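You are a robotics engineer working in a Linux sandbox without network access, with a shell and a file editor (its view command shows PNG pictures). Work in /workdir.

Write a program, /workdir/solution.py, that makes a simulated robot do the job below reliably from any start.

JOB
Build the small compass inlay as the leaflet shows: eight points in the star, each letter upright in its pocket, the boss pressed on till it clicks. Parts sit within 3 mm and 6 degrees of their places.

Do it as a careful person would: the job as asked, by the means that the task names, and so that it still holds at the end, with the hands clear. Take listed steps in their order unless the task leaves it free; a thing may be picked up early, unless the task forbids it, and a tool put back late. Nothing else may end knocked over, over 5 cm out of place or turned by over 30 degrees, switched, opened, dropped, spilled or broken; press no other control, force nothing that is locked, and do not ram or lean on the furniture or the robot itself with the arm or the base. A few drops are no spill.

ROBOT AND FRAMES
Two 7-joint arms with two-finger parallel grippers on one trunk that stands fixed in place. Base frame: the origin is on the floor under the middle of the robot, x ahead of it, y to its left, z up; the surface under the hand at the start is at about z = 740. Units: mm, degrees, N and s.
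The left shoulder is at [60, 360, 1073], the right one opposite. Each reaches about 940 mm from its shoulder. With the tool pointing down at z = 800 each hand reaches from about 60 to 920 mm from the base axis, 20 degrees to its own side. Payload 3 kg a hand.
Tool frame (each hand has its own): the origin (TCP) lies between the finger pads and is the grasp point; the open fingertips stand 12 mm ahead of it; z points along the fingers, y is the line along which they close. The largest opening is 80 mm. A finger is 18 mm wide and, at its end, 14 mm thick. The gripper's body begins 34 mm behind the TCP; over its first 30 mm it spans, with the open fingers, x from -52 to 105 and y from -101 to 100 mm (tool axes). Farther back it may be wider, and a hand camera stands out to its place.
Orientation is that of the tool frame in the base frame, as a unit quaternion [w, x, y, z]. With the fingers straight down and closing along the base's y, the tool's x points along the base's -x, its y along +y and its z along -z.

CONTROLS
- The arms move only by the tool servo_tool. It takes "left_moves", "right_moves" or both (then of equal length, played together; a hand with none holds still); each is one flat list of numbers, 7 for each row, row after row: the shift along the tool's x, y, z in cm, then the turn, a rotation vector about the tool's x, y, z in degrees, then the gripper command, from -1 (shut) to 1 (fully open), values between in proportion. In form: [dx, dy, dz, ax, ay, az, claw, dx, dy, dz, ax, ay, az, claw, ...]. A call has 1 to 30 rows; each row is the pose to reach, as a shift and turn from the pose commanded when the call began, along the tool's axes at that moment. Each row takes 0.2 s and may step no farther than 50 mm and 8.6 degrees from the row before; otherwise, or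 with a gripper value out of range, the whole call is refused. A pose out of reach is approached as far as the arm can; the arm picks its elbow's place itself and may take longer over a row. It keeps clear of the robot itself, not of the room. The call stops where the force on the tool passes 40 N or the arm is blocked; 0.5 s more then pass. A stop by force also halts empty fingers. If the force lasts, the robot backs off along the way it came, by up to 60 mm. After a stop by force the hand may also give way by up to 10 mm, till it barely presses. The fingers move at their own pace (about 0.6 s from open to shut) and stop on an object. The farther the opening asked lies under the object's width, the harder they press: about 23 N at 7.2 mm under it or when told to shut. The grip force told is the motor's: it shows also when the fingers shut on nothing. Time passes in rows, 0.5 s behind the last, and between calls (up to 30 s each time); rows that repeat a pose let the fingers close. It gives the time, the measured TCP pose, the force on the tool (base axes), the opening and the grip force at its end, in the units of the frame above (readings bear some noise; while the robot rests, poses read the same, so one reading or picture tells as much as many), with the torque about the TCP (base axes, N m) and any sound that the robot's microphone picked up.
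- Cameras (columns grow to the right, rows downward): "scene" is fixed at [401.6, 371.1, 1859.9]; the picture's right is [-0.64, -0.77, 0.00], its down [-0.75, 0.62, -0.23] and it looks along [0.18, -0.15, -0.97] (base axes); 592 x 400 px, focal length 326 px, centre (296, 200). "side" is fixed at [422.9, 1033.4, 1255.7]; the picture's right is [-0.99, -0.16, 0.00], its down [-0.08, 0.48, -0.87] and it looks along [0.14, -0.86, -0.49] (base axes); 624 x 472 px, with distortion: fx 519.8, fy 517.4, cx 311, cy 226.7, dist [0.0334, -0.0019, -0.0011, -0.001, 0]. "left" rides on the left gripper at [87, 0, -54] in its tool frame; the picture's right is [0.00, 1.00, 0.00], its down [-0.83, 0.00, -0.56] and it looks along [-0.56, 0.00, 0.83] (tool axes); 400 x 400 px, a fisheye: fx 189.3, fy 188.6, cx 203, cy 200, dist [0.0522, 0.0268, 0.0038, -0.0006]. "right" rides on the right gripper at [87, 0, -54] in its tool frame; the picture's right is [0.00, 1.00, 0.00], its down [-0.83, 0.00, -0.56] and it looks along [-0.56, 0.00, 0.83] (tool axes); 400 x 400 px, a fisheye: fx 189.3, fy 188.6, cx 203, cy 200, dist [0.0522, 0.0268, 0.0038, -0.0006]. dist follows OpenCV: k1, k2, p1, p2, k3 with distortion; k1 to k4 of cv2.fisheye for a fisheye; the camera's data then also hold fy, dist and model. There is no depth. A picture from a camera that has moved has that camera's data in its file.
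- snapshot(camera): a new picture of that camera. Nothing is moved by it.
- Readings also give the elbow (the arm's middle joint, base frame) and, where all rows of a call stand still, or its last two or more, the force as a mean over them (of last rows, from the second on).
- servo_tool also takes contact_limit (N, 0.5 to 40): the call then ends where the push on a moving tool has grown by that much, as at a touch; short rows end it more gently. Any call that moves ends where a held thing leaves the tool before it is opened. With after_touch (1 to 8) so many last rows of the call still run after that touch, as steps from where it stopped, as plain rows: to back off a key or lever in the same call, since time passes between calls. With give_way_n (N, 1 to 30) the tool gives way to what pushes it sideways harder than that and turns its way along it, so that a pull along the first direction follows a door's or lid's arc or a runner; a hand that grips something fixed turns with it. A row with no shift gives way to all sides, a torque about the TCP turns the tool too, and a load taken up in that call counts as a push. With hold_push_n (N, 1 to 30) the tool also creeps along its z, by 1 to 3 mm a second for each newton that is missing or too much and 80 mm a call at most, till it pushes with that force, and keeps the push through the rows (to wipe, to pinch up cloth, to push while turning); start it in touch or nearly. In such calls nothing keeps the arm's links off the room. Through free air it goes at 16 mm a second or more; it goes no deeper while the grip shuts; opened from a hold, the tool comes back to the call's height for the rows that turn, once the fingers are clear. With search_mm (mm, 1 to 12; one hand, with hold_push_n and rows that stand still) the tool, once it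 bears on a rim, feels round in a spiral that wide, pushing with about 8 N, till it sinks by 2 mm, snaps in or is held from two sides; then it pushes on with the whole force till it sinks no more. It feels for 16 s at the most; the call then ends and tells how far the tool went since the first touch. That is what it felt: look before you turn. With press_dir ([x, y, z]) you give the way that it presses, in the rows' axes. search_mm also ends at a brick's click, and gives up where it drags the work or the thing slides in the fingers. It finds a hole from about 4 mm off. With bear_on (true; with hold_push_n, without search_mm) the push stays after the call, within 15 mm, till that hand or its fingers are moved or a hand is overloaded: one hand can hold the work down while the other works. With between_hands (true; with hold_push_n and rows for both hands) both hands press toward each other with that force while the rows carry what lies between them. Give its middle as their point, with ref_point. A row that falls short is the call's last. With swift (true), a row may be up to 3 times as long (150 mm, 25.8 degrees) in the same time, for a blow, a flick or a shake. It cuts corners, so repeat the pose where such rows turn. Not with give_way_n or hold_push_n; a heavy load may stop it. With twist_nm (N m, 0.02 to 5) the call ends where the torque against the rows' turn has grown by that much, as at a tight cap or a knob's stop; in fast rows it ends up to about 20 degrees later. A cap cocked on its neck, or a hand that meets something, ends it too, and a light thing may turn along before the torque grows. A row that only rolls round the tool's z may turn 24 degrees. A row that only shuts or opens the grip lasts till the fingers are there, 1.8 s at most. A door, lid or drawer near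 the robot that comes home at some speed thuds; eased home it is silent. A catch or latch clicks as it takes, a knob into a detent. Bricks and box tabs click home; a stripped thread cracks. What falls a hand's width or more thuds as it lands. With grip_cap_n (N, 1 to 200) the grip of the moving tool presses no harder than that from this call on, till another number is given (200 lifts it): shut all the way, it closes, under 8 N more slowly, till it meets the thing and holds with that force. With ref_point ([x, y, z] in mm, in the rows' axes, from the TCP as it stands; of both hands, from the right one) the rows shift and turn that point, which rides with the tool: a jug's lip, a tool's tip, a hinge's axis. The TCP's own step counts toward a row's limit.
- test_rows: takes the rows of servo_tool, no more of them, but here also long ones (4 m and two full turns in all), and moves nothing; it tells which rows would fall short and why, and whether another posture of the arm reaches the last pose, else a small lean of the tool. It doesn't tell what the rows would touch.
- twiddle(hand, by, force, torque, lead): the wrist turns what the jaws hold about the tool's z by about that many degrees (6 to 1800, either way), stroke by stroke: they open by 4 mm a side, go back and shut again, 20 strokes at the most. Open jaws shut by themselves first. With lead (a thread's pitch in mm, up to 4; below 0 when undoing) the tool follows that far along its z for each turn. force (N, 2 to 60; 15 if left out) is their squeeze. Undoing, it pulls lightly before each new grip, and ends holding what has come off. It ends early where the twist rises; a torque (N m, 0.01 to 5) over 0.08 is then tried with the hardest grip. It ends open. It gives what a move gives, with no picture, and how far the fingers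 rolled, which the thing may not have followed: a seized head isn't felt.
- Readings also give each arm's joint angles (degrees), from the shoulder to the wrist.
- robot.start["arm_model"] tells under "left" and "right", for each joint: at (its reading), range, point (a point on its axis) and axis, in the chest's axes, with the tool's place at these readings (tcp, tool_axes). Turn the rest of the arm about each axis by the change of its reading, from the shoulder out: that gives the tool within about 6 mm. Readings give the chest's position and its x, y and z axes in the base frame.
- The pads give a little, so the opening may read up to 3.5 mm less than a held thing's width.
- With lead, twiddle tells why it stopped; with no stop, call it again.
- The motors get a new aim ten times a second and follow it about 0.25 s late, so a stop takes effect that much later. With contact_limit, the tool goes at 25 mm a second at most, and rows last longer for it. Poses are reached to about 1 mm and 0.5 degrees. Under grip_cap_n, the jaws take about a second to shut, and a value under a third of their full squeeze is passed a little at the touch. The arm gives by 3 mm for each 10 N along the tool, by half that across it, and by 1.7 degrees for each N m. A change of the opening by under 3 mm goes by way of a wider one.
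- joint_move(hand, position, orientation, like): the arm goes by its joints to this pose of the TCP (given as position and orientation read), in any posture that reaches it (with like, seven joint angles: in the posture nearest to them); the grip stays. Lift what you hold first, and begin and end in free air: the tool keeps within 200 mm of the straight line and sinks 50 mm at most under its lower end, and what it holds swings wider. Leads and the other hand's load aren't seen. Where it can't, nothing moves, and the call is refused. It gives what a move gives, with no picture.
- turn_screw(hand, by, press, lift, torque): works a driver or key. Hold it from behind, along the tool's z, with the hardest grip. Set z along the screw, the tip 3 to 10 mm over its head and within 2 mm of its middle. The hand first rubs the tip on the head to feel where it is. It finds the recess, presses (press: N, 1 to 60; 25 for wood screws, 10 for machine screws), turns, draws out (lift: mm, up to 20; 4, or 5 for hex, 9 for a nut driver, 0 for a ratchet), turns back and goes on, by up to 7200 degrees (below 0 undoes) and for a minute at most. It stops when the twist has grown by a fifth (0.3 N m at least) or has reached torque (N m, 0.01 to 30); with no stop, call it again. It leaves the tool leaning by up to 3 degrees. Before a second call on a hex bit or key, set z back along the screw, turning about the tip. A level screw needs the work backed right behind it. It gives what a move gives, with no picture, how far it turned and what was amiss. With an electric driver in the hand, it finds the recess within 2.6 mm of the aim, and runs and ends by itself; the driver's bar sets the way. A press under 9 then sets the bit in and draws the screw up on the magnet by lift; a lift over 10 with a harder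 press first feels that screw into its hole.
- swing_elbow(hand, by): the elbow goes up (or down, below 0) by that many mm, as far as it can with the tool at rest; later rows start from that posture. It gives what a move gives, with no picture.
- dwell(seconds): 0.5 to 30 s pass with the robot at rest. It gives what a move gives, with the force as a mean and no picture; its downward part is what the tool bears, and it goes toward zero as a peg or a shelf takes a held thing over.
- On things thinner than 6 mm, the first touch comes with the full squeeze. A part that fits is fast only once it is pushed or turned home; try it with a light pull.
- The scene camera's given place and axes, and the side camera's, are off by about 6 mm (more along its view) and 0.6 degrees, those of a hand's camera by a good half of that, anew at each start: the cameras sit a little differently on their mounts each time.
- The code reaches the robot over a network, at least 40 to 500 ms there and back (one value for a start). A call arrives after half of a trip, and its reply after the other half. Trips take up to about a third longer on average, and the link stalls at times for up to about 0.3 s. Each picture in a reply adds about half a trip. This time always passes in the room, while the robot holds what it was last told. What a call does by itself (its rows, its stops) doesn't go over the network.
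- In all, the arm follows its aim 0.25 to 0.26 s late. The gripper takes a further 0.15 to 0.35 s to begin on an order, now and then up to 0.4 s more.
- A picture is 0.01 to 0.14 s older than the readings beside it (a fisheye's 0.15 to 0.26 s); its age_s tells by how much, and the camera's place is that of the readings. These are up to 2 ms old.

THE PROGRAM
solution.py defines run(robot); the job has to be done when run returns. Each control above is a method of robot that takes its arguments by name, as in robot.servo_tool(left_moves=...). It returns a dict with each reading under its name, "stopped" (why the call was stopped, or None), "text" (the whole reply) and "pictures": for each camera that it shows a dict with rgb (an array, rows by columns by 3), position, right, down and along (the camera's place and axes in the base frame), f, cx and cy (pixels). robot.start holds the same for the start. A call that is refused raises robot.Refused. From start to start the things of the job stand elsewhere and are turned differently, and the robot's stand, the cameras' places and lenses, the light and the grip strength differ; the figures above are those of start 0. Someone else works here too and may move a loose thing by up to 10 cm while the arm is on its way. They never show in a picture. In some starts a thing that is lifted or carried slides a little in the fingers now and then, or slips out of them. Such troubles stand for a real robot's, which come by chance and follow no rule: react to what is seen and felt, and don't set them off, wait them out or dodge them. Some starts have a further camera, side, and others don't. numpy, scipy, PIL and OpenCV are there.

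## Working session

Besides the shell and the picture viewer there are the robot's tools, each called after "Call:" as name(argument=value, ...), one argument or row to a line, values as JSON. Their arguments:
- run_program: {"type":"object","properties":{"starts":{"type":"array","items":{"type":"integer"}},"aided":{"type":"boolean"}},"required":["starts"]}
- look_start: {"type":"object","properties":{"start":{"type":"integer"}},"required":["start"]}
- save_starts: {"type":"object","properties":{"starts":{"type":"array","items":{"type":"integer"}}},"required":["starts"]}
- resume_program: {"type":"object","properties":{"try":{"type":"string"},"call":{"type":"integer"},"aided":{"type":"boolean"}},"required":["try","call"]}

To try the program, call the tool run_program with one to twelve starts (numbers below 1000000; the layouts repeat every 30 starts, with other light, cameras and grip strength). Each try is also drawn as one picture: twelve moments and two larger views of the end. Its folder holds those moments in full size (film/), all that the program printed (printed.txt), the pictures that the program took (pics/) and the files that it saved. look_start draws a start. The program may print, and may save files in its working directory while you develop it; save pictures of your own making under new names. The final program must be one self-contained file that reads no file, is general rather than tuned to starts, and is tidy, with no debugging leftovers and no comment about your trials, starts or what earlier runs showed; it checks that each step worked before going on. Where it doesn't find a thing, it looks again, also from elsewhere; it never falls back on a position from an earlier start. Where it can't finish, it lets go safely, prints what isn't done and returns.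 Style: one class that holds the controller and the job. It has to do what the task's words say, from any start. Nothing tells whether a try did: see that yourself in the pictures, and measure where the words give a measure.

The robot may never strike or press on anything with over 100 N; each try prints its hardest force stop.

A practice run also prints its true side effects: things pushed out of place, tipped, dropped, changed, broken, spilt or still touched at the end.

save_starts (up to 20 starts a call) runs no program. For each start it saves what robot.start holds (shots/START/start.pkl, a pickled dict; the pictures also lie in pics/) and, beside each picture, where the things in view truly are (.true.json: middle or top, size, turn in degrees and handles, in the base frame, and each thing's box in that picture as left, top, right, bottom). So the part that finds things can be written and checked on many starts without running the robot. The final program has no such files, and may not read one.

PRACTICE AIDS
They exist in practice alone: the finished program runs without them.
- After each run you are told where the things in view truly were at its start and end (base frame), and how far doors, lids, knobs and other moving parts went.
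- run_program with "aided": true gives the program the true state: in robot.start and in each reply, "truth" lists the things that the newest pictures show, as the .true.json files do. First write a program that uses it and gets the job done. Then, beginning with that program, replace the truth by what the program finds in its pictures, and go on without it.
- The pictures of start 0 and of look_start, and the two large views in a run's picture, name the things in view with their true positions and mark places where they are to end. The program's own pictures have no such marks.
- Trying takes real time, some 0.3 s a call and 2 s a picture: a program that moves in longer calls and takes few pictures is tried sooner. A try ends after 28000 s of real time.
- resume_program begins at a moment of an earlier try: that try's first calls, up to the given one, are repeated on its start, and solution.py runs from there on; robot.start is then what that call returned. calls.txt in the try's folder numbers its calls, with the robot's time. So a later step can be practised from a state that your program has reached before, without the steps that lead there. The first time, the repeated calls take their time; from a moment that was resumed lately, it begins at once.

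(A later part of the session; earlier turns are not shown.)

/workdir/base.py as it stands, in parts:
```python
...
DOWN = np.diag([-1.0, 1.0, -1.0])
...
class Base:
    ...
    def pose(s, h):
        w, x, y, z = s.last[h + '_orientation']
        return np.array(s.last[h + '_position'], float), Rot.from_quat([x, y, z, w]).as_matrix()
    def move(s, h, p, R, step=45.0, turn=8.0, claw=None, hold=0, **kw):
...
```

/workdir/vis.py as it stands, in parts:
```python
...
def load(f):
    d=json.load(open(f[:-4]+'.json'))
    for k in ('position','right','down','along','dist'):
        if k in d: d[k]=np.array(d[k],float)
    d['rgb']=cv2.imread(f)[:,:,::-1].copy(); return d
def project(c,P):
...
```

View /workdir/v/a.png

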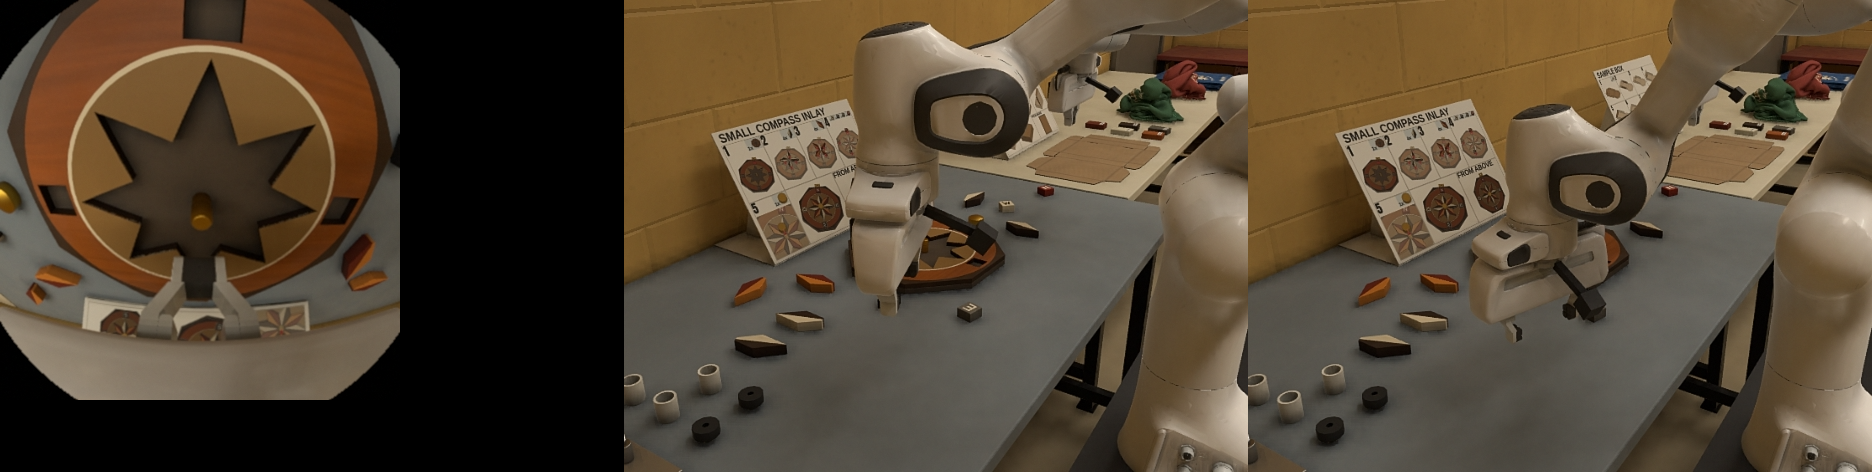

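```bash
cd /workdir; cat > ba1.py <<'E'
import pickle, numpy as np, cv2, sys
from scipy.spatial.transform import Rotation as Rot
from scipy.optimize import least_squares
from scipy.ndimage import map_coordinates, gaussian_filter1d
from vis import project
np.set_printoptions(suppress=True,precision=3,linewidth=200)
L=pickle.load(open(sys.argv[1],'rb'))
V=[l for l in L if l[0] in('cal','step')]
def rz(a): return Rot.from_euler('z',a,degrees=True).as_matrix()
def poly(pts,sp=4,m=3):
    P=[];N=[]
    for a,b in zip(pts,np.roll(pts,-1,0)):
        n=int(round((np.linalg.norm(b-a)-2*m)/sp)) if False else 8
        t=np.linspace(.12,.88,n)[:,None]; d=(b-a)/np.linalg.norm(b-a)
        P+=list(a+t*(b-a)); N+=[[d[1],-d[0]]]*n
    return np.array(P),np.array(N)
def model(g):
    ro,ri,r1,r2,r3,pc,ph,dz1,dz3=g
    a=np.radians(np.arange(16)*22.5); r=np.where(np.arange(16)%2,ri,ro)
    out=[]
    P,N=poly(np.c_[r*np.cos(a),r*np.sin(a)]); out.append((P,N,0))
    a=np.radians(np.arange(0,360,5)+2); u=np.c_[np.cos(a),np.sin(a)]
    out+= [(u*r1,u,dz1),(u*r2,-u,dz1),(u*r3,-u,dz3)]
    for k in range(4):
        c=pc*np.array([np.cos(k*np.pi/2),np.sin(k*np.pi/2)])
        P,N=poly(c+ph*np.array([[1,1],[-1,1],[-1,-1],[1,-1.]])); out.append((P,N,0))
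    P=np.vstack([np.c_[p,np.full(len(p),z)] for p,n,z in out]); N=np.vstack([np.c_[n,np.zeros(len(n))] for p,n,z in out])
    return P,N
def cam(c,e,intr=(0,0,0),dv=np.zeros(6)):
    A=np.array([c['right'],c['down'],c['along']]).T
    d=dict(c); pos=c['position']+A@e[:3]+dv[:3]; A=Rot.from_rotvec(dv[3:],degrees=True).as_matrix()@A@Rot.from_rotvec(e[3:6],degrees=True).as_matrix()
    d.update(position=pos,right=A[:,0],down=A[:,1],along=A[:,2],f=c['f']+intr[0],fy=c['fy']+intr[0],cx=c['cx']+intr[1],cy=c['cy']+intr[2]); return d
def world(x):
    P,N=model(x[10:19]); R=rz(x[3]); return P@R.T+x[:3],N@R.T
x=np.r_[660,29,765,-3, np.zeros(6), 102,55.5,106.5,110.5,153,130,16.3,0,0, 0, 0,0,0]
def measure(x,rad,dvs):
    P,N=world(x); M=[]
    for l,dv in zip(V,dvs):
        c=cam(l[2],x[4:10],x[20:23],dv); p=project(c,P); T=np.cross(N,[0,0,1])
        t=project(c,P+T*.1)-p; t/=np.linalg.norm(t,axis=1)[:,None]; n=np.c_[-t[:,1],t[:,0]]
        n*=np.sign(((project(c,P+N*.1)-p)*n).sum(1))[:,None]
        s=np.arange(-rad-1,rad+1.01,.25); im=l[2]['rgb'][:,:,0].astype(float)
        prof=0
        for o in (-1,0,1):
            q=p[:,None]+n[:,None]*s[:,None]+o*t[:,None]
            prof=prof+map_coordinates(im,[q[...,1],q[...,0]],order=3,mode='nearest')/3
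        g=gaussian_filter1d(prof,2,axis=1,order=1)*4
        k=g[:,4:-4].argmax(1)+4; i=np.arange(len(k)); a,b,cc=g[i,k-1],g[i,k],g[i,k+1]
        off=s[k]+.25*np.clip(.5*(a-cc)/np.minimum(a-2*b+cc,-1e-6),-1,1)
        ok=(b>6)&(np.abs(off)<rad-.1)&(np.hypot(*(p-200).T)<205)&(p[:,1]<245)&(p.min(1)>5)&(p.max(1)<394)
        M.append((ok,(p+n*off[:,None])[ok],n[ok]))
    return M
def res(x,M,dvs):
    P,N=world(x)
    return [((project(cam(l[2],x[4:10],x[20:23],dv),P[ok])-q)*n).sum(1)-x[19] for l,(ok,q,n),dv in zip(V,M,dvs)]
dvs=np.zeros((len(V),6))
for rad,free in ((7,list(range(10))),(4,list(range(10))),(2,list(range(20))),(1.5,list(range(20))),(1.5,list(range(23)))):
    M=measure(x,rad,dvs)
    def f(z):
        y=x.copy(); y[free]=z; return np.concatenate(res(y,M,dvs))
    r=least_squares(f,x[free],loss='soft_l1',f_scale=.3); x[free]=r.x
    print(rad,'mad',np.median(abs(r.fun))*1.48,x[:4],x[4:10],x[10:19],x[19:])
for i,(l,(ok,q,n)) in enumerate(zip(V,M)):
    P,N=world(x)
    f=lambda dv:((project(cam(l[2],x[4:10],x[20:23],dv),P[ok])-q)*n).sum(1)-x[19]
    r=least_squares(f,np.zeros(6),loss='soft_l1',f_scale=.3)
    c=l[2]['position']; shift=r.x[:3]+np.cross(np.radians(r.x[3:]),x[:3]-c)
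    print(l[0],ok.sum(),'mad %.3f -> %.3f'%(np.median(abs(f(np.zeros(6))))*1.48,np.median(abs(r.fun))*1.48),r.x,'at panel',shift)
E
python3 ba1.py runs/005_start5/log.pkl
```

```text
7 mad 0.34058059830474996 [659.599  32.645 764.989  -3.084] [ 1.762 -1.795  0.035 -0.423  0.327  0.064] [102.   55.5 106.5 110.5 153.  130.   16.3   0.    0. ] [0. 0. 0. 0.]
4 mad 0.3406726670347243 [659.598  32.662 765.002  -3.085] [ 1.779 -1.801  0.039 -0.427  0.326  0.067] [102.   55.5 106.5 110.5 153.  130.   16.3   0.    0. ] [0. 0. 0. 0.]
2 mad 0.2517644594986481 [659.582  32.652 765.078  -3.069] [ 1.737 -2.049 -0.164 -0.525  0.337  0.053] [102.955  55.881 106.713 110.106 152.302 129.741  16.46    0.566   0.491] [0.21 0.   0.   0.  ]
1.5 mad 0.25130753585474497 [659.583  32.654 765.122  -3.074] [ 1.745 -2.017 -0.169 -0.519  0.333  0.057] [102.971  55.886 106.716 110.095 152.307 129.735  16.463   0.54    0.445] [0.218 0.    0.    0.   ]
1.5 mad 0.23998168101920855 [659.581  32.649 765.063  -2.883] [ 1.174 -2.323  0.04  -0.37   0.157 -0.108] [103.112  55.969 106.844 110.224 152.479 129.935  16.501   0.577   0.554] [ 0.22  -0.354 -1.285 -0.76 ]
cal 428 mad 0.261 -> 0.118 [-0.001  0.236  0.404 -0.018 -0.036  0.011] at panel [0.118 0.192 0.451]
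cal 315 mad 0.289 -> 0.113 [ 0.013  0.184  0.12  -0.011 -0.08  -0.003] at panel [0.202 0.152 0.241]
cal 407 mad 0.352 -> 0.131 [-0.599  0.187  0.043  0.019 -0.2   -0.036] at panel [-0.091  0.173  0.384]
cal 436 mad 0.222 -> 0.132 [ 0.016 -0.132 -0.114 -0.022  0.01   0.076] at panel [-0.059 -0.121 -0.137]
cal 425 mad 0.204 -> 0.125 [ 0.005  0.049  0.055 -0.063 -0.002  0.075] at panel [-0.063 -0.095 -0.007]
cal 392 mad 0.262 -> 0.104 [-0.259  0.044 -0.13  -0.039 -0.026  0.059] at panel [-0.254 -0.07  -0.176]
cal 433 mad 0.252 -> 0.109 [ 0.154  0.297  0.004 -0.034 -0.03   0.068] at panel [ 0.174  0.158 -0.047]
cal 395 mad 0.220 -> 0.108 [-0.032  0.169 -0.201 -0.049 -0.017 -0.089] at panel [ 0.121  0.022 -0.258]
cal 311 mad 0.228 -> 0.100 [-0.008  0.685  0.187 -0.114  0.033 -0.082] at panel [-0.052  0.3    0.096]
cal 402 mad 0.205 -> 0.114 [-0.472  0.365 -0.14  -0.033 -0.074 -0.038] at panel [-0.19   0.222 -0.107]
cal 442 mad 0.298 -> 0.120 [-0.333 -0.002 -0.311 -0.013 -0.051 -0.066] at panel [-0.235 -0.096 -0.258]
cal 396 mad 0.156 -> 0.112 [-0.59   0.103 -0.1   -0.026 -0.107  0.125] at panel [-0.131  0.024 -0.071]
cal 283 mad 0.203 -> 0.106 [-0.263  0.086  0.045  0.026 -0.064 -0.027] at panel [-0.163  0.138  0.016]
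cal 385 mad 0.255 -> 0.110 [-0.163  0.254 -0.027 -0.034 -0.098  0.012] at panel [ 0.113  0.155 -0.049]
cal 381 mad 0.215 -> 0.112 [-0.297 -0.018  0.253 -0.043 -0.093 -0.004] at panel [-0.053 -0.13   0.241]
cal 382 mad 0.291 -> 0.112 [-0.325 -0.144  0.009 -0.036 -0.07   0.011] at panel [-0.126 -0.247  0.004]
cal 437 mad 0.154 -> 0.115 [-0.666  0.113  0.195 -0.012 -0.099  0.104] at panel [-0.157  0.064  0.208]
cal 427 mad 0.328 -> 0.123 [ 0.122 -0.338  0.088 -0.016 -0.021  0.06 ] at panel [ 0.193 -0.312  0.117]
step 277 mad 0.204 -> 0.105 [ 0.058  0.115 -0.134 -0.044 -0.034 -0.015] at panel [ 0.129  0.001 -0.083]
step 277 mad 0.200 -> 0.114 [-0.07   0.002  0.037 -0.033  0.011 -0.019] at panel [-0.092 -0.094  0.021]
step 276 mad 0.205 -> 0.109 [ 0.018 -0.138 -0.184  0.01  -0.005 -0.025] at panel [ 0.029 -0.155 -0.176]
step 273 mad 0.169 -> 0.117 [-0.127  0.108 -0.123 -0.027 -0.008  0.002] at panel [-0.111  0.054 -0.111]
step 279 mad 0.671 -> 0.109 [ 0.171  0.035  0.65  -0.019 -0.002 -0.038] at panel [ 0.174 -0.063  0.653]
step 281 mad 0.361 -> 0.108 [-0.348  0.204 -0.029 -0.013 -0.025  0.01 ] at panel [-0.296  0.191  0.008]
step 275 mad 0.152 -> 0.106 [-0.06   0.072 -0.171 -0.031 -0.005  0.007] at panel [-0.051  0.019 -0.164]
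step 276 mad 0.230 -> 0.102 [ 0.185  0.178 -0.039 -0.004  0.003 -0.058] at panel [ 0.178  0.082 -0.044]
step 277 mad 0.147 -> 0.109 [ 0.163  0.122 -0.007 -0.026  0.045  0.005] at panel [ 0.069  0.076 -0.076]
step 272 mad 0.149 -> 0.107 [ 0.121 -0.007 -0.007  0.     0.01  -0.028] at panel [ 0.101 -0.05  -0.022]
step 275 mad 0.471 -> 0.110 [-0.258 -0.091 -0.102 -0.013  0.042 -0.009] at panel [-0.345 -0.133 -0.166]
step 277 mad 0.338 -> 0.109 [ 0.174 -0.215 -0.13  -0.009 -0.017 -0.04 ] at panel [ 0.211 -0.295 -0.105]
step 277 mad 0.298 -> 0.113 [-0.071  0.344 -0.074 -0.03   0.018 -0.019] at panel [-0.109  0.253 -0.101]
```

```bash
cd /workdir; cat > ex3.py <<'E'
def run(robot):
    b = Base(robot); h = 'right'
    b.move('left', [480, 450, 1030], DOWN)
    b.move(h, [640, -30, 830], DOWN, hold=2)
    tot = np.zeros(3); p0 = b.pose(h)[0]; R0 = b.pose(h)[1]
    def step(d, n=1, hold=0, **kw):
        nonlocal tot
        d = np.array(d, float); tot = tot + d
        rows = [float(v) for k in list(range(1, n + 1)) + [n] * hold for v in (*(DOWN.T @ d * k / n / 10), 0, 0, 0, 1)]
        b.last = robot.servo_tool(right_moves=rows, **kw)
        p, R = b.pose(h)
        print(d, n, hold, 'err', p - p0 - tot, Rot.from_matrix(R @ R0.T).as_rotvec(degrees=True), b.last['right_joint angles'], b.last['clock'])
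    for k in range(3): step([0, 0, 0])
    for k in range(2):
        b.last = robot.dwell(seconds=1); print('dwell', b.pose(h)[0] - p0 - tot)
    for k in range(8): step([0, 0, -1])
    for k in range(8): step([0, 0, 1])
    for k in range(8): step([.3, 0, 0])
    for k in range(8): step([-.3, 0, 0])
    for k in range(6): step([0, .3, 0])
    for k in range(6): step([0, -.3, 0])
    for k in range(3):
        step([0, 0, -10], 4); b.last = robot.dwell(seconds=1); print('dwell', b.pose(h)[0] - p0 - tot)
        step([0, 0, 10], 4); b.last = robot.dwell(seconds=1); print('dwell', b.pose(h)[0] - p0 - tot)
    for k in range(3):
        step([0, 0, -10], 10, 3); step([0, 0, -3], 3, 3); step([0, 0, -3], 3, 3); step([0, 0, 16], 2, 3)
    for k in range(3):
        step([0, 0, -10], 10, contact_limit=3); step([0, 0, -3], 3, contact_limit=3); step([0, 0, 13], 2, 3)
    for k in range(3):
        step([30, 0, 0], 2); step([0, 0, 0], 3); step([-30, 0, 0], 2); step([0, 0, 0], 3)
E
cat base.py ex3.py > solution.py
```

```text
(no output)
```

Call:
run_program(
  starts=[5],
)

```text
start 5: the program ran to its end; ended at 126 s after 96 calls; force stops 0; side effects: none; picture: runs/006_start5/film.png
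truly, at the start (base frame, mm): routed inlay panel middle [674.0, 32.0, 762.0], turned -93.0 degrees; cream compass point middle [693.0, 477.0, 750.0], turned 111.0 degrees; cream compass point middle [730.0, -320.0, 750.0], turned 174.0 degrees; cream compass point middle [536.0, -199.0, 750.0], turned 80.0 degrees; cream compass point middle [697.0, 384.0, 750.0], turned -72.0 degrees; orange compass point middle [915.0, -327.0, 750.0], turned -118.0 degrees; orange compass point middle [851.0, 353.0, 750.0], turned 9.0 degrees; orange compass point middle [815.0, -201.0, 750.0], turned 1.0 degrees; orange compass point middle [771.0, 261.0, 750.0], turned -85.0 degrees; north letter tile middle [598.0, -479.0, 750.0], turned -118.0 degrees; east letter tile middle [457.0, 199.0, 750.0], turned -13.0 degrees; south letter tile middle [602.0, 244.0, 750.0], turned -171.0 degrees; west letter tile middle [636.0, -315.0, 750.0], turned -136.0 degrees; brass center boss middle [662.0, -201.0, 750.0], turned -117.0 degrees; leaflet middle [991.0, 22.0, 873.0], turned -92.0 degrees
truly, at the end (base frame, mm): routed inlay panel middle [674.0, 32.0, 762.0], turned -93.0 degrees; cream compass point middle [693.0, 477.0, 750.0], turned 111.0 degrees; cream compass point middle [730.0, -320.0, 750.0], turned 174.0 degrees; cream compass point middle [536.0, -199.0, 750.0], turned 80.0 degrees; cream compass point middle [697.0, 384.0, 750.0], turned -72.0 degrees; orange compass point middle [915.0, -327.0, 750.0], turned -118.0 degrees; orange compass point middle [851.0, 353.0, 750.0], turned 9.0 degrees; orange compass point middle [815.0, -201.0, 750.0], turned 1.0 degrees; orange compass point middle [771.0, 261.0, 750.0], turned -85.0 degrees; north letter tile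 middle [598.0, -479.0, 750.0], turned -118.0 degrees; east letter tile middle [457.0, 199.0, 750.0], turned -13.0 degrees; south letter tile middle [602.0, 244.0, 750.0], turned -171.0 degrees; west letter tile middle [636.0, -315.0, 750.0], turned -136.0 degrees; brass center boss middle [662.0, -201.0, 750.0], turned -117.0 degrees; black clamp knob middle [603.0, 585.0, 751.0], turned 90.0 degrees; leaflet middle [991.0, 22.0, 873.0], turned -92.0 degrees
-0.7 -0.1] [ 0.    0.   -0.11] [20.5, 40.6, 10.1, 99.2, -10.0, 41.1, 35.7] 91.0
[ 0.  0. -3.] 3 3 err [-2.3 -1.2  0.5] [0. 0. 0.] [20.5, 40.8, 10.1, 99.4, -10.1, 40.7, 35.8] 92.9
[ 0.  0. 16.] 2 3 err [-2.5 -1.3  0.6] [0. 0. 0.] [20.3, 38.9, 10.4, 99.8, -9.7, 42.1, 35.5] 94.6
[  0.   0. -10.] 10 0 err [-1.5  0.4  0.5] [0. 0. 0.] [20.6, 40.3, 10.1, 99.1, -9.9, 41.4, 35.7] 97.3
[ 0.  0. -3.] 3 0 err [-1.1 -1.5  0.7] [0. 0. 0.] [20.5, 40.5, 10.1, 99.3, -10.0, 41.1, 35.6] 98.5
[ 0.  0. 13.] 2 3 err [-2.6  0.4 -0.7] [ 0.    0.   -0.11] [20.5, 39.2, 10.3, 99.6, -9.7, 42.1, 35.6] 100.2
[  0.   0. -10.] 10 0 err [-0.9 -0.5  0.4] [ 0.    0.   -0.11] [20.5, 40.3, 10.1, 99.1, -9.8, 41.4, 35.6] 102.9
[ 0.  0. -3.] 3 0 err [-1.2 -1.8  0.7] [0. 0. 0.] [20.5, 40.5, 10.0, 99.3, -9.9, 41.1, 35.6] 104.2
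[ 0.  0. 13.] 2 3 err [-1.  -1.   0.5] [ 0.    0.   -0.11] [20.4, 39.1, 10.2, 99.5, -9.6, 42.3, 35.4] 105.8
[  0.   0. -10.] 10 0 err [-1.3 -1.3  0.4] [ 0.    0.   -0.11] [20.5, 40.2, 10.0, 99.3, -9.8, 41.3, 35.5] 108.5
[ 0.  0. -3.] 3 0 err [-1.3 -1.1  1.1] [ 0.    0.   -0.11] [20.6, 40.5, 9.9, 99.2, -9.8, 41.1, 35.6] 109.8
[ 0.  0. 13.] 2 3 err [-1.  -1.   0.1] [ 0.    0.   -0.11] [20.4, 39.2, 10.2, 99.4, -9.5, 42.2, 35.4] 111.5
[30.  0.  0.] 2 0 err [-0.7 -1.4  1.1] [-0.    0.11 -0.  ] [20.0, 43.2, 9.8, 91.9, -9.3, 45.8, 33.6] 112.5
[0. 0. 0.] 3 0 err [-0.8 -1.3  1.2] [0. 0. 0.] [20.0, 43.1, 9.8, 92.1, -9.4, 45.7, 33.7] 113.8
[-30.   0.   0.] 2 0 err [-2.  -1.1 -0.2] [ 0.   -0.11 -0.11] [20.6, 39.0, 10.0, 99.8, -9.5, 41.9, 35.4] 114.9
[0. 0. 0.] 3 0 err [-1.9 -1.  -0.4] [ 0.    0.   -0.11] [20.6, 39.1, 10.0, 99.7, -9.4, 42.1, 35.4] 116.2
[30.  0.  0.] 2 0 err [-1.   0.1  0.1] [-0.    0.11 -0.  ] [20.3, 43.3, 9.7, 91.7, -9.2, 45.8, 33.7] 117.2
[0. 0. 0.] 3 0 err [-1.1  0.1  0.2] [ 0.    0.   -0.11] [20.3, 43.3, 9.6, 91.9, -9.3, 45.6, 33.8] 118.5
[-30.   0.   0.] 2 0 err [-0.7 -0.1  0.6] [ 0.   -0.11 -0.11] [20.8, 39.2, 9.9, 99.4, -9.3, 42.1, 35.3] 119.5
[0. 0. 0.] 3 0 err [-0.7 -0.1  0.3] [ 0.    0.   -0.11] [20.7, 39.2, 9.9, 99.3, -9.3, 42.3, 35.3] 120.8
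[30.  0.  0.] 2 0 err [-0.4  0.6 -0.4] [-0.    0.11 -0.  ] [20.4, 43.5, 9.5, 91.5, -9.1, 45.9, 33.6] 121.9
[0. 0. 0.] 3 0 err [-0.3  0.6 -0.1] [ 0.    0.   -0.11] [20.4, 43.4, 9.5, 91.6, -9.1, 45.7, 33.7] 123.2
[-30.   0.   0.] 2 0 err [ 0.  -0.5 -1.3] [ 0.   -0.11 -0.11] [20.9, 39.4, 9.7, 99.2, -9.2, 42.1, 35.2] 124.3
[0. 0. 0.] 3 0 err [-0.1 -0.5 -1.5] [ 0.    0.   -0.11] [20.9, 39.5, 9.7, 99.1, -9.2, 42.2, 35.2] 125.5
```

```bash
cd /workdir; cat runs/006*/printed.txt
```

```text
[0. 0. 0.] 1 0 err [ 0.1 -0.1  0.1] [0. 0. 0.] [19.9, 39.4, 10.8, 99.0, -10.2, 42.5, 35.8] 6.0
[0. 0. 0.] 1 0 err [ 0.1 -0.1  0.1] [ 0.    0.   -0.11] [19.9, 39.4, 10.8, 99.0, -10.2, 42.5, 35.8] 6.8
[0. 0. 0.] 1 0 err [ 0.1 -0.1  0.1] [ 0.    0.   -0.11] [19.9, 39.4, 10.8, 99.0, -10.2, 42.5, 35.8] 7.7
dwell [ 0.1 -0.1  0.1]
dwell [ 0.1 -0.1  0.1]
[ 0.  0. -1.] 1 0 err [0.  0.1 0. ] [0. 0. 0.] [19.9, 39.6, 10.8, 99.0, -10.2, 42.4, 35.8] 11.9
[ 0.  0. -1.] 1 0 err [-0.6 -1.3 -0.1] [ 0.    0.   -0.11] [19.9, 39.5, 10.8, 99.3, -10.2, 42.1, 35.8] 12.8
[ 0.  0. -1.] 1 0 err [-0.8 -1.2 -0.3] [0. 0. 0.] [19.9, 39.6, 10.7, 99.3, -10.2, 42.0, 35.8] 13.9
[ 0.  0. -1.] 1 0 err [-0.9 -0.1 -0.2] [0. 0. 0.] [20.0, 39.8, 10.7, 99.2, -10.3, 42.0, 35.9] 14.8
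[ 0.  0. -1.] 1 0 err [-2.1 -0.1 -0.4] [0. 0. 0.] [20.0, 39.7, 10.7, 99.5, -10.3, 41.7, 35.9] 15.6
[ 0.  0. -1.] 1 0 err [-1.8 -1.6 -0.8] [0. 0. 0.] [19.9, 39.8, 10.7, 99.5, -10.3, 41.6, 35.9] 16.5
[ 0.  0. -1.] 1 0 err [-1.8 -1.3 -0.5] [ 0.    0.   -0.11] [20.0, 39.9, 10.6, 99.5, -10.3, 41.5, 35.9] 17.4
[ 0.  0. -1.] 1 0 err [-1.9 -1.3  0.6] [ 0.    0.   -0.11] [20.0, 39.9, 10.6, 99.5, -10.3, 41.5, 35.9] 18.3
[0. 0. 1.] 1 0 err [-2.1 -0.4 -0.1] [ 0.    0.   -0.11] [20.1, 40.0, 10.7, 99.4, -10.3, 41.6, 36.0] 19.1
[0. 0. 1.] 1 0 err [-2.1 -0.4 -0.3] [ 0.    0.   -0.11] [20.0, 39.9, 10.7, 99.4, -10.3, 41.7, 35.9] 20.0
[0. 0. 1.] 1 0 err [-2.2 -0.4 -0.3] [ 0.    0.   -0.11] [20.0, 39.7, 10.7, 99.5, -10.3, 41.7, 35.9] 20.9
[0. 0. 1.] 1 0 err [-1.1  0.   0.2] [0. 0. 0.] [20.0, 39.7, 10.7, 99.2, -10.2, 42.0, 35.9] 21.8
[0. 0. 1.] 1 0 err [-1.4 -0.1  0. ] [ 0.    0.   -0.11] [20.0, 39.6, 10.7, 99.3, -10.2, 42.0, 35.9] 22.6
[0. 0. 1.] 1 0 err [-1.1 -1.   1. ] [ 0.    0.   -0.11] [19.9, 39.3, 10.8, 99.4, -10.1, 42.2, 35.7] 23.5
[0. 0. 1.] 1 0 err [-1.2 -0.1  1.2] [ 0.    0.   -0.11] [20.0, 39.3, 10.8, 99.3, -10.1, 42.3, 35.8] 24.4
[0. 0. 1.] 1 0 err [-1.  -0.8  1.2] [ 0.    0.   -0.11] [19.9, 39.1, 10.8, 99.4, -10.1, 42.4, 35.7] 25.3
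[0.3 0.  0. ] 1 0 err [-1.7 -0.1  0.9] [ 0.    0.   -0.11] [20.0, 39.2, 10.8, 99.3, -10.1, 42.4, 35.8] 26.1
[0.3 0.  0. ] 1 0 err [-2.  -0.2  1. ] [0. 0. 0.] [20.0, 39.2, 10.8, 99.4, -10.1, 42.4, 35.8] 27.0
[0.3 0.  0. ] 1 0 err [-0.8 -0.8  0.9] [ 0.    0.   -0.11] [19.9, 39.3, 10.8, 99.2, -10.1, 42.5, 35.7] 27.9
[0.3 0.  0. ] 1 0 err [-1.2 -0.8  1. ] [0. 0. 0.] [19.9, 39.3, 10.8, 99.2, -10.1, 42.5, 35.7] 28.8
[0.3 0.  0. ] 1 0 err [-1.   0.   0.1] [0. 0. 0.] [19.9, 39.5, 10.7, 98.9, -10.1, 42.5, 35.7] 29.6
[0.3 0.  0. ] 1 0 err [-0.3 -0.1  0.2] [0. 0. 0.] [19.9, 39.6, 10.7, 98.7, -10.1, 42.6, 35.7] 30.5
[0.3 0.  0. ] 1 0 err [-0.5 -0.1  0.2] [ 0.    0.   -0.11] [19.9, 39.6, 10.7, 98.7, -10.1, 42.6, 35.7] 31.4
[0.3 0.  0. ] 1 0 err [ 0.5 -1.1  0.3] [ 0.    0.   -0.11] [19.9, 39.7, 10.7, 98.5, -10.1, 42.7, 35.5] 32.2
[-0.3  0.   0. ] 1 0 err [-0.3 -1.1  0.1] [ 0.    0.   -0.11] [19.9, 39.6, 10.7, 98.8, -10.1, 42.6, 35.6] 33.1
[-0.3  0.   0. ] 1 0 err [-0.  -1.1  0.1] [0. 0. 0.] [19.9, 39.6, 10.7, 98.8, -10.1, 42.6, 35.6] 34.0
[-0.3  0.   0. ] 1 0 err [-0.6 -1.1  0. ] [ 0.    0.   -0.11] [19.9, 39.4, 10.7, 99.0, -10.1, 42.4, 35.6] 34.9
[-0.3  0.   0. ] 1 0 err [-1.5 -1.2  0.3] [ 0.    0.   -0.11] [19.9, 39.3, 10.7, 99.3, -10.1, 42.3, 35.7] 35.8
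[-0.3  0.   0. ] 1 0 err [-1.3 -1.2  0.2] [0. 0. 0.] [19.9, 39.3, 10.7, 99.3, -10.1, 42.3, 35.7] 36.6
[-0.3  0.   0. ] 1 0 err [-1.  -1.2  0.2] [0. 0. 0.] [19.9, 39.3, 10.7, 99.3, -10.1, 42.3, 35.7] 37.5
[-0.3  0.   0. ] 1 0 err [-0.7 -1.2  0.2] [0. 0. 0.] [19.9, 39.3, 10.7, 99.3, -10.1, 42.3, 35.7] 38.4
[-0.3  0.   0. ] 1 0 err [-1.3 -1.5  1.1] [ 0.    0.   -0.11] [19.9, 39.0, 10.8, 99.6, -10.1, 42.3, 35.7] 39.2
[0.  0.3 0. ] 1 0 err [-1.3 -1.7  1. ] [0. 0. 0.] [19.9, 39.1, 10.8, 99.6, -10.1, 42.3, 35.7] 40.1
[0.  0.3 0. ] 1 0 err [-1.5 -1.  -0.1] [ 0.    0.   -0.11] [20.0, 39.2, 10.7, 99.5, -10.1, 42.3, 35.8] 41.0
[0.  0.3 0. ] 1 0 err [-1.8 -0.2  0.2] [ 0.    0.   -0.11] [20.1, 39.3, 10.7, 99.4, -10.1, 42.3, 35.9] 41.9
[0.  0.3 0. ] 1 0 err [-1.8 -0.6  0.1] [ 0.    0.   -0.11] [20.1, 39.3, 10.7, 99.4, -10.1, 42.3, 35.9] 42.7
[0.  0.3 0. ] 1 0 err [-1.7 -0.9  0.2] [ 0.    0.   -0.11] [20.1, 39.3, 10.7, 99.4, -10.1, 42.3, 35.9] 43.6
[0.  0.3 0. ] 1 0 err [-1.8 -1.2  0.1] [ 0.    0.   -0.11] [20.1, 39.3, 10.7, 99.4, -10.1, 42.3, 35.9] 44.5
[ 0.  -0.3  0. ] 1 0 err [-0.8 -0.7 -0.2] [0. 0. 0.] [20.1, 39.4, 10.7, 99.1, -10.1, 42.4, 35.8] 45.3
[ 0.  -0.3  0. ] 1 0 err [-0.8 -0.3  0. ] [ 0.    0.   -0.11] [20.1, 39.4, 10.7, 99.1, -10.1, 42.4, 35.8] 46.2
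[ 0.  -0.3  0. ] 1 0 err [-1.8 -0.3  0.1] [ 0.    0.   -0.11] [20.1, 39.2, 10.7, 99.4, -10.1, 42.3, 35.9] 47.1
[ 0.  -0.3  0. ] 1 0 err [-1.6 -1.   0.2] [0. 0. 0.] [20.0, 39.2, 10.7, 99.5, -10.1, 42.3, 35.8] 48.0
[ 0.  -0.3  0. ] 1 0 err [-1.6 -0.6  0.3] [0. 0. 0.] [20.0, 39.2, 10.7, 99.5, -10.1, 42.3, 35.8] 48.8
[ 0.  -0.3  0. ] 1 0 err [-1.6 -0.4  0.3] [ 0.    0.   -0.11] [20.0, 39.2, 10.7, 99.5, -10.1, 42.3, 35.8] 49.7
[  0.   0. -10.] 4 0 err [-1.5 -0.1  0. ] [0. 0. 0.] [20.2, 40.3, 10.5, 99.2, -10.3, 41.4, 35.9] 51.2
dwell [-1.6 -0.2 -0.2]
[ 0.  0. 10.] 4 0 err [-0.9 -1.3 -0.6] [0. 0. 0.] [19.9, 39.3, 10.7, 99.5, -10.0, 42.2, 35.7] 54.3
dwell [-1.1 -1.4 -0.7]
[  0.   0. -10.] 4 0 err [-1.2 -0.9 -0.4] [ 0.    0.   -0.11] [20.2, 40.3, 10.4, 99.2, -10.2, 41.3, 35.8] 57.5
dwell [-1.3 -0.9 -0.3]
[ 0.  0. 10.] 4 0 err [-1.8 -1.1  0.7] [ 0.    0.   -0.11] [20.0, 39.1, 10.6, 99.6, -10.0, 42.2, 35.7] 60.6
dwell [-1.6 -1.   0.2]
[  0.   0. -10.] 4 0 err [-2.9 -0.9 -0.9] [ 0.    0.   -0.11] [20.2, 40.2, 10.4, 99.6, -10.2, 41.1, 35.9] 63.7
dwell [-2.9 -1.  -0.8]
[ 0.  0. 10.] 4 0 err [-1.6 -1.   0.1] [0. 0. 0.] [20.1, 39.1, 10.6, 99.6, -9.9, 42.2, 35.7] 66.8
dwell [-1.6 -1.   0. ]
[  0.   0. -10.] 10 3 err [-1.6 -1.1  0.2] [0. 0. 0.] [20.2, 40.2, 10.4, 99.4, -10.1, 41.3, 35.8] 71.8
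[ 0.  0. -3.] 3 3 err [-1.6 -0.9 -0.5] [0. 0. 0.] [20.3, 40.6, 10.3, 99.2, -10.2, 41.0, 35.8] 73.7
[ 0.  0. -3.] 3 3 err [-0.4 -0.6  0.4] [0. 0. 0.] [20.4, 41.0, 10.2, 98.9, -10.2, 40.9, 35.8] 75.5
[ 0.  0. 16.] 2 3 err [-1.4 -1.6 -0.4] [0. 0. 0.] [20.1, 39.2, 10.5, 99.5, -9.9, 42.2, 35.6] 77.2
[  0.   0. -10.] 10 3 err [-0.6 -1.1  0. ] [ 0.    0.   -0.11] [20.3, 40.3, 10.3, 99.1, -10.0, 41.4, 35.7] 80.5
[ 0.  0. -3.] 3 3 err [-0.4 -1.   0.9] [0. 0. 0.] [20.3, 40.6, 10.2, 99.1, -10.1, 41.2, 35.7] 82.3
[ 0.  0. -3.] 3 3 err [-1.3 -1.2 -0.4] [ 0.    0.   -0.11] [20.4, 40.9, 10.1, 99.2, -10.2, 40.8, 35.8] 84.2
[ 0.  0. 16.] 2 3 err [-1.2 -0.8  0.2] [ 0.    0.   -0.11] [20.2, 39.2, 10.4, 99.5, -9.8, 42.3, 35.6] 85.9
[  0.   0. -10.] 10 3 err [-1.5 -0.6  1.7] [ 0.    0.   -0.11] [20.4, 40.1, 10.2, 99.3, -9.9, 41.5, 35.7] 89.2
[ 0.  0. -3.] 3 3 err [-1.5 -0.7 -0.1] [ 0.    0.   -0.11] [20.5, 40.6, 10.1, 99.2, -10.0, 41.1, 35.7] 91.0
[ 0.  0. -3.] 3 3 err [-2.3 -1.2  0.5] [0. 0. 0.] [20.5, 40.8, 10.1, 99.4, -10.1, 40.7, 35.8] 92.9
[ 0.  0. 16.] 2 3 err [-2.5 -1.3  0.6] [0. 0. 0.] [20.3, 38.9, 10.4, 99.8, -9.7, 42.1, 35.5] 94.6
[  0.   0. -10.] 10 0 err [-1.5  0.4  0.5] [0. 0. 0.] [20.6, 40.3, 10.1, 99.1, -9.9, 41.4, 35.7] 97.3
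[ 0.  0. -3.] 3 0 err [-1.1 -1.5  0.7] [0. 0. 0.] [20.5, 40.5, 10.1, 99.3, -10.0, 41.1, 35.6] 98.5
[ 0.  0. 13.] 2 3 err [-2.6  0.4 -0.7] [ 0.    0.   -0.11] [20.5, 39.2, 10.3, 99.6, -9.7, 42.1, 35.6] 100.2
[  0.   0. -10.] 10 0 err [-0.9 -0.5  0.4] [ 0.    0.   -0.11] [20.5, 40.3, 10.1, 99.1, -9.8, 41.4, 35.6] 102.9
[ 0.  0. -3.] 3 0 err [-1.2 -1.8  0.7] [0. 0. 0.] [20.5, 40.5, 10.0, 99.3, -9.9, 41.1, 35.6] 104.2
[ 0.  0. 13.] 2 3 err [-1.  -1.   0.5] [ 0.    0.   -0.11] [20.4, 39.1, 10.2, 99.5, -9.6, 42.3, 35.4] 105.8
[  0.   0. -10.] 10 0 err [-1.3 -1.3  0.4] [ 0.    0.   -0.11] [20.5, 40.2, 10.0, 99.3, -9.8, 41.3, 35.5] 108.5
[ 0.  0. -3.] 3 0 err [-1.3 -1.1  1.1] [ 0.    0.   -0.11] [20.6, 40.5, 9.9, 99.2, -9.8, 41.1, 35.6] 109.8
[ 0.  0. 13.] 2 3 err [-1.  -1.   0.1] [ 0.    0.   -0.11] [20.4, 39.2, 10.2, 99.4, -9.5, 42.2, 35.4] 111.5
[30.  0.  0.] 2 0 err [-0.7 -1.4  1.1] [-0.    0.11 -0.  ] [20.0, 43.2, 9.8, 91.9, -9.3, 45.8, 33.6] 112.5
[0. 0. 0.] 3 0 err [-0.8 -1.3  1.2] [0. 0. 0.] [20.0, 43.1, 9.8, 92.1, -9.4, 45.7, 33.7] 113.8
[-30.   0.   0.] 2 0 err [-2.  -1.1 -0.2] [ 0.   -0.11 -0.11] [20.6, 39.0, 10.0, 99.8, -9.5, 41.9, 35.4] 114.9
[0. 0. 0.] 3 0 err [-1.9 -1.  -0.4] [ 0.    0.   -0.11] [20.6, 39.1, 10.0, 99.7, -9.4, 42.1, 35.4] 116.2
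[30.  0.  0.] 2 0 err [-1.   0.1  0.1] [-0.    0.11 -0.  ] [20.3, 43.3, 9.7, 91.7, -9.2, 45.8, 33.7] 117.2
[0. 0. 0.] 3 0 err [-1.1  0.1  0.2] [ 0.    0.   -0.11] [20.3, 43.3, 9.6, 91.9, -9.3, 45.6, 33.8] 118.5
[-30.   0.   0.] 2 0 err [-0.7 -0.1  0.6] [ 0.   -0.11 -0.11] [20.8, 39.2, 9.9, 99.4, -9.3, 42.1, 35.3] 119.5
[0. 0. 0.] 3 0 err [-0.7 -0.1  0.3] [ 0.    0.   -0.11] [20.7, 39.2, 9.9, 99.3, -9.3, 42.3, 35.3] 120.8
[30.  0.  0.] 2 0 err [-0.4  0.6 -0.4] [-0.    0.11 -0.  ] [20.4, 43.5, 9.5, 91.5, -9.1, 45.9, 33.6] 121.9
[0. 0. 0.] 3 0 err [-0.3  0.6 -0.1] [ 0.    0.   -0.11] [20.4, 43.4, 9.5, 91.6, -9.1, 45.7, 33.7] 123.2
[-30.   0.   0.] 2 0 err [ 0.  -0.5 -1.3] [ 0.   -0.11 -0.11] [20.9, 39.4, 9.7, 99.2, -9.2, 42.1, 35.2] 124.3
[0. 0. 0.] 3 0 err [-0.1 -0.5 -1.5] [ 0.    0.   -0.11] [20.9, 39.5, 9.7, 99.1, -9.2, 42.2, 35.2] 125.5
```

```bash
cd /workdir; mkdir -p src; cat > src/00_head.py <<'E'
"""Builds the compass inlay: cream points, orange points, letters, then the boss."""
import itertools

import cv2
import numpy as np
from scipy.ndimage import gaussian_filter1d
from scipy.optimize import least_squares
from scipy.spatial.transform import Rotation

HANDS = ("left", "right")
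SIDE = {"left": 1.0, "right": -1.0}
UP = np.array([0.0, 0.0, 1.0])
DOWN = np.diag([-1.0, 1.0, -1.0])


def turn(axis, degrees):
    return Rotation.from_euler(axis, degrees, degrees=True).as_matrix()


def rotation(vector):
    return Rotation.from_rotvec(vector, degrees=True).as_matrix()


def rotvec(matrix):
    return Rotation.from_matrix(matrix[:3, :3]).as_rotvec(degrees=True)


def wrap(degrees, period=360.0):
    return (degrees + period / 2) % period - period / 2


def frame(position, axes=np.eye(3)):
    pose = np.eye(4)
    pose[:3, :3], pose[:3, 3] = axes, position
    return pose


def level(position, yaw):
    return frame(position, turn("z", yaw))


def tool(position, yaw=0.0, lean=0.0):
    """Tool pose, fingers down; at yaw 0 the camera is on the robot's side, and a lean raises it."""
    return frame(position, turn("z", yaw) @ turn("y", lean) @ DOWN)


def shifted(pose, by):
    return frame(pose[:3, 3] + by, pose[:3, :3])


def at_height(pose, z):
    return shifted(pose, (z - pose[2, 3]) * UP)


def carry(pose, points):
    return points @ pose[:3, :3].T + pose[:3, 3]


def yaw_of(pose):
    return np.degrees(np.arctan2(-pose[0, 1], pose[1, 1]))


def tilt_of(pose):
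    return np.degrees(np.arccos(np.clip(abs(pose[2, 2]), 0, 1)))


def heading(degrees):
    return np.array([np.cos(np.radians(degrees)), np.sin(np.radians(degrees)), 0.0])


inv = np.linalg.inv
norm = np.linalg.norm

E
cat > src/motion_dev.py <<'E'
UPPER_ARM, FOREARM, FOREARM_BEND, WRIST_OFFSET, HAND_LENGTH = 326.6, 392.8, 12.1, 88.0, 207.0
class M:
    def __init__(self, robot):
        self.robot = robot
        self.reading = robot.start
        self.aim = {hand: self.pose(hand) for hand in HANDS}
        self.opening = {hand: 80.0 for hand in HANDS}
        self.shoulder = {hand: np.add(robot.start["chest position"], robot.start["arm_model"][hand]["point"][0]) for hand in HANDS}
        self.log = []

    def pose(self, hand):
        w, x, y, z = self.reading[hand + "_orientation"]
        return frame(self.reading[hand + "_position"], Rotation.from_quat([x, y, z, w]).as_matrix())

    def posture(self, hand, pose):
        along, back = pose[:3, 2], -pose[:3, 0]
        flange = pose[:3, 3] - HAND_LENGTH * along - self.shoulder[hand]
        wrist = flange
        for _ in range(4):
            span = norm(wrist)
            cosine = (FOREARM ** 2 + span ** 2 - UPPER_ARM ** 2) / (2 * FOREARM * span)
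            slope = np.arcsin(wrist[2] / span) - np.arccos(np.clip(cosine, -1, 1)) - np.radians(FOREARM_BEND)
            forearm = np.cos(slope) * heading(np.degrees(np.arctan2(wrist[1], wrist[0]))) + np.sin(slope) * UP
            offset = forearm - (forearm @ along) * along
            offset /= norm(offset)
            wrist = flange - WRIST_OFFSET * offset
        roll = np.degrees(np.arctan2(np.cross(back, offset) @ along, back @ offset))
        return norm(wrist), wrap(SIDE[hand] * roll + 45) - 45

    def wound_yaw(self, hand, pose):
        x, y = (pose[:3, 3] - self.shoulder[hand])[:2]
        middle = np.degrees(np.arctan2(y, x)) - 45 * SIDE[hand]
        return middle + wrap(yaw_of(pose) - middle)

    def between(self, hand, start, goal, step):
        yaws = [self.wound_yaw(hand, pose) for pose in (start, goal)]
        first, last = (turn("z", -yaw) @ pose[:3, :3] for yaw, pose in zip(yaws, (start, goal)))
        lean, shift = rotvec(last @ first.T), goal[:3, 3] - start[:3, 3]
        count = int(np.ceil(max(norm(shift) / step, np.hypot(yaws[1] - yaws[0], norm(lean)) / 7.5, 1)))
        return [frame(start[:3, 3] + t * shift, turn("z", yaws[0] + t * (yaws[1] - yaws[0])) @ rotation(t * lean) @ first)
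                for t in np.arange(1, count + 1) / count]

    def move(self, hand, *goals, step=45.0, rest=0, opening=None, **options):
        if opening is not None:
            self.opening[hand] = opening
        path = [self.aim[hand]]
        for goal in goals:
            path += self.between(hand, path[-1], goal, step)
        path = path[1:] + path[-1:] * rest
        while path:
            size = 30 if len(path) <= 30 and norm(rotvec(inv(self.aim[hand]) @ path[len(path) // 2])) < 80 else 22
            part, path = path[:size], path[size:]
            steps = [inv(self.aim[hand]) @ pose for pose in part]
            rows = [float(v) for s in steps for v in (*s[:3, 3] / 10, *rotvec(s), self.opening[hand] / 40 - 1)]
            self.reading = self.robot.servo_tool(**{hand + "_moves": rows}, **options)
            now = self.pose(hand)
            miss = now[:3, 3] - part[-1][:3, 3]
            twist = rotvec(now @ inv(part[-1]))
            if self.reading["stopped"] or norm(miss) > 5 or norm(twist) > 2:
                self.aim[hand] = now
                print('short', miss, twist, self.reading["stopped"])
                return False
            self.aim[hand] = frame(part[-1][:3, 3] + 0.3 * miss, rotation(0.3 * twist) @ part[-1][:3, :3])
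        return True

    def snap(s, c, tag=''):
        r = s.robot.snapshot(camera=c); p = r['pictures'][c]
        s.log.append((tag, c, p, {k: v for k, v in s.reading.items() if k not in ('pictures', 'text')}))
        return p
E
cat > ex4.py <<'E'
import pickle
np.set_printoptions(suppress=True, precision=2, linewidth=200)
def run(robot):
    m = M(robot); T = robot.start['truth']
    pan = [t for t in T if 'panel' in t['name']][0]
    C = np.array(pan['centre']) - 14 * heading(pan['yaw'] + 90)
    park = {h: tool([380, 480 * SIDE[h], 1020]) for h in HANDS}
    m.move('right', park['right'])
    for h in HANDS:
        s = SIDE[h]
        def go(pose, tag):
            m.move(h, pose, rest=1); print(h, tag if isinstance(tag, str) else tag[0], np.array(m.posture(h, pose)), m.reading[h + '_joint angles'], m.pose(h)[:3, 3] - pose[:3, 3], rotvec(m.pose(h) @ inv(pose))); m.snap(h, tag)
        for x in (480, 640, 800):
            go(tool([x, C[1] + s * 370, 960]), 'survey')
        for yaw, lean, z, back in ((0, 0, 900, 0), (-90 * s, 0, 860, 10), (-170 * s, 20, 880, 30), (50 * s, 0, 840, 0)):
            p = C - back * heading(yaw); p[2] = z
            go(tool(p, yaw, lean), 'cal')
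        m.move(h, at_height(m.aim[h], 900))
        for t in T:
            if (t['centre'][1] - C[1]) * s > 0 and any(k in t['name'] for k in ('point', 'tile', 'boss')):
                p = np.array(t['centre']); p[2] = 812
                v = p - m.shoulder[h]; az = np.degrees(np.arctan2(v[1], v[0]))
                if norm(v[:2]) > 795: p[:2] -= v[:2] * (1 - 795 / norm(v[:2]))
                base = t['yaw'] + (112.5 if 'point' in t['name'] else 0)
                yaw = az + wrap(base - az, 180) if p[0] < 740 else az
                m.move(h, at_height(m.aim[h], 850), tool([p[0], p[1], 850], yaw))
                go(tool(p, yaw), ('part', t))
        m.move(h, at_height(m.aim[h], 950), park[h])
    m.snap('scene', 'scene')
    pickle.dump(m.log, open('log.pkl', 'wb'))
E
cat src/00_head.py src/motion_dev.py ex4.py > solution.py
python3 - <<'E'
import pickle,types
exec(open('/workdir/solution.py').read())
m=M(types.SimpleNamespace(start=pickle.load(open('shots/0/start.pkl','rb'))))
for h in HANDS: print(m.posture(h,m.pose(h)),m.reading[h+'_joint angles'])
for phi in (-70,-50,-35,-20,0,10,20):
    row=[]
    for lean in (0,10,20,25,30,35,40,45):
        for r in np.arange(900,700,-1.):
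            sp,q=m.posture('right',tool([60+r,-360,762],180+phi,lean))
            if sp<716: break
        row.append(f'{r:.0f}({q:.0f})')
    print(phi,*row)
E
```

```text
(np.float64(386.13280902962987), np.float64(8.740089577944872)) [3.6, -18.5, 5.0, 142.6, 1.9, 55.8, 7.2]
(np.float64(445.493841217062), np.float64(25.83399630441221)) [17.9, -1.4, 7.9, 130.8, 0.2, 50.5, 25.7]
-70 796(-110) 806(-103) 813(-95) 816(-91) 818(-88) 819(-83) 819(-79) 818(-75)
-50 796(-130) 816(-124) 832(-116) 839(-111) 845(-107) 849(-101) 853(-95) 855(-89)
-35 796(-145) 822(-140) 843(-133) 852(-129) 859(-124) 865(-117) 870(-110) 872(-100)
-20 796(-160) 826(-157) 850(-153) 860(-149) 869(-145) 875(-139) 879(-131) 878(-113)
0 796(-180) 828(-180) 854(-180) 864(-180) 873(-180) 880(-180) 885(-180) 887(-180)
10 796(-190) 827(-192) 853(-194) 863(-196) 872(-198) 879(-202) 883(-208) 800(21)
20 796(-200) 826(-203) 850(-208) 860(-211) 869(-215) 875(-221) 879(131) 878(113)
```

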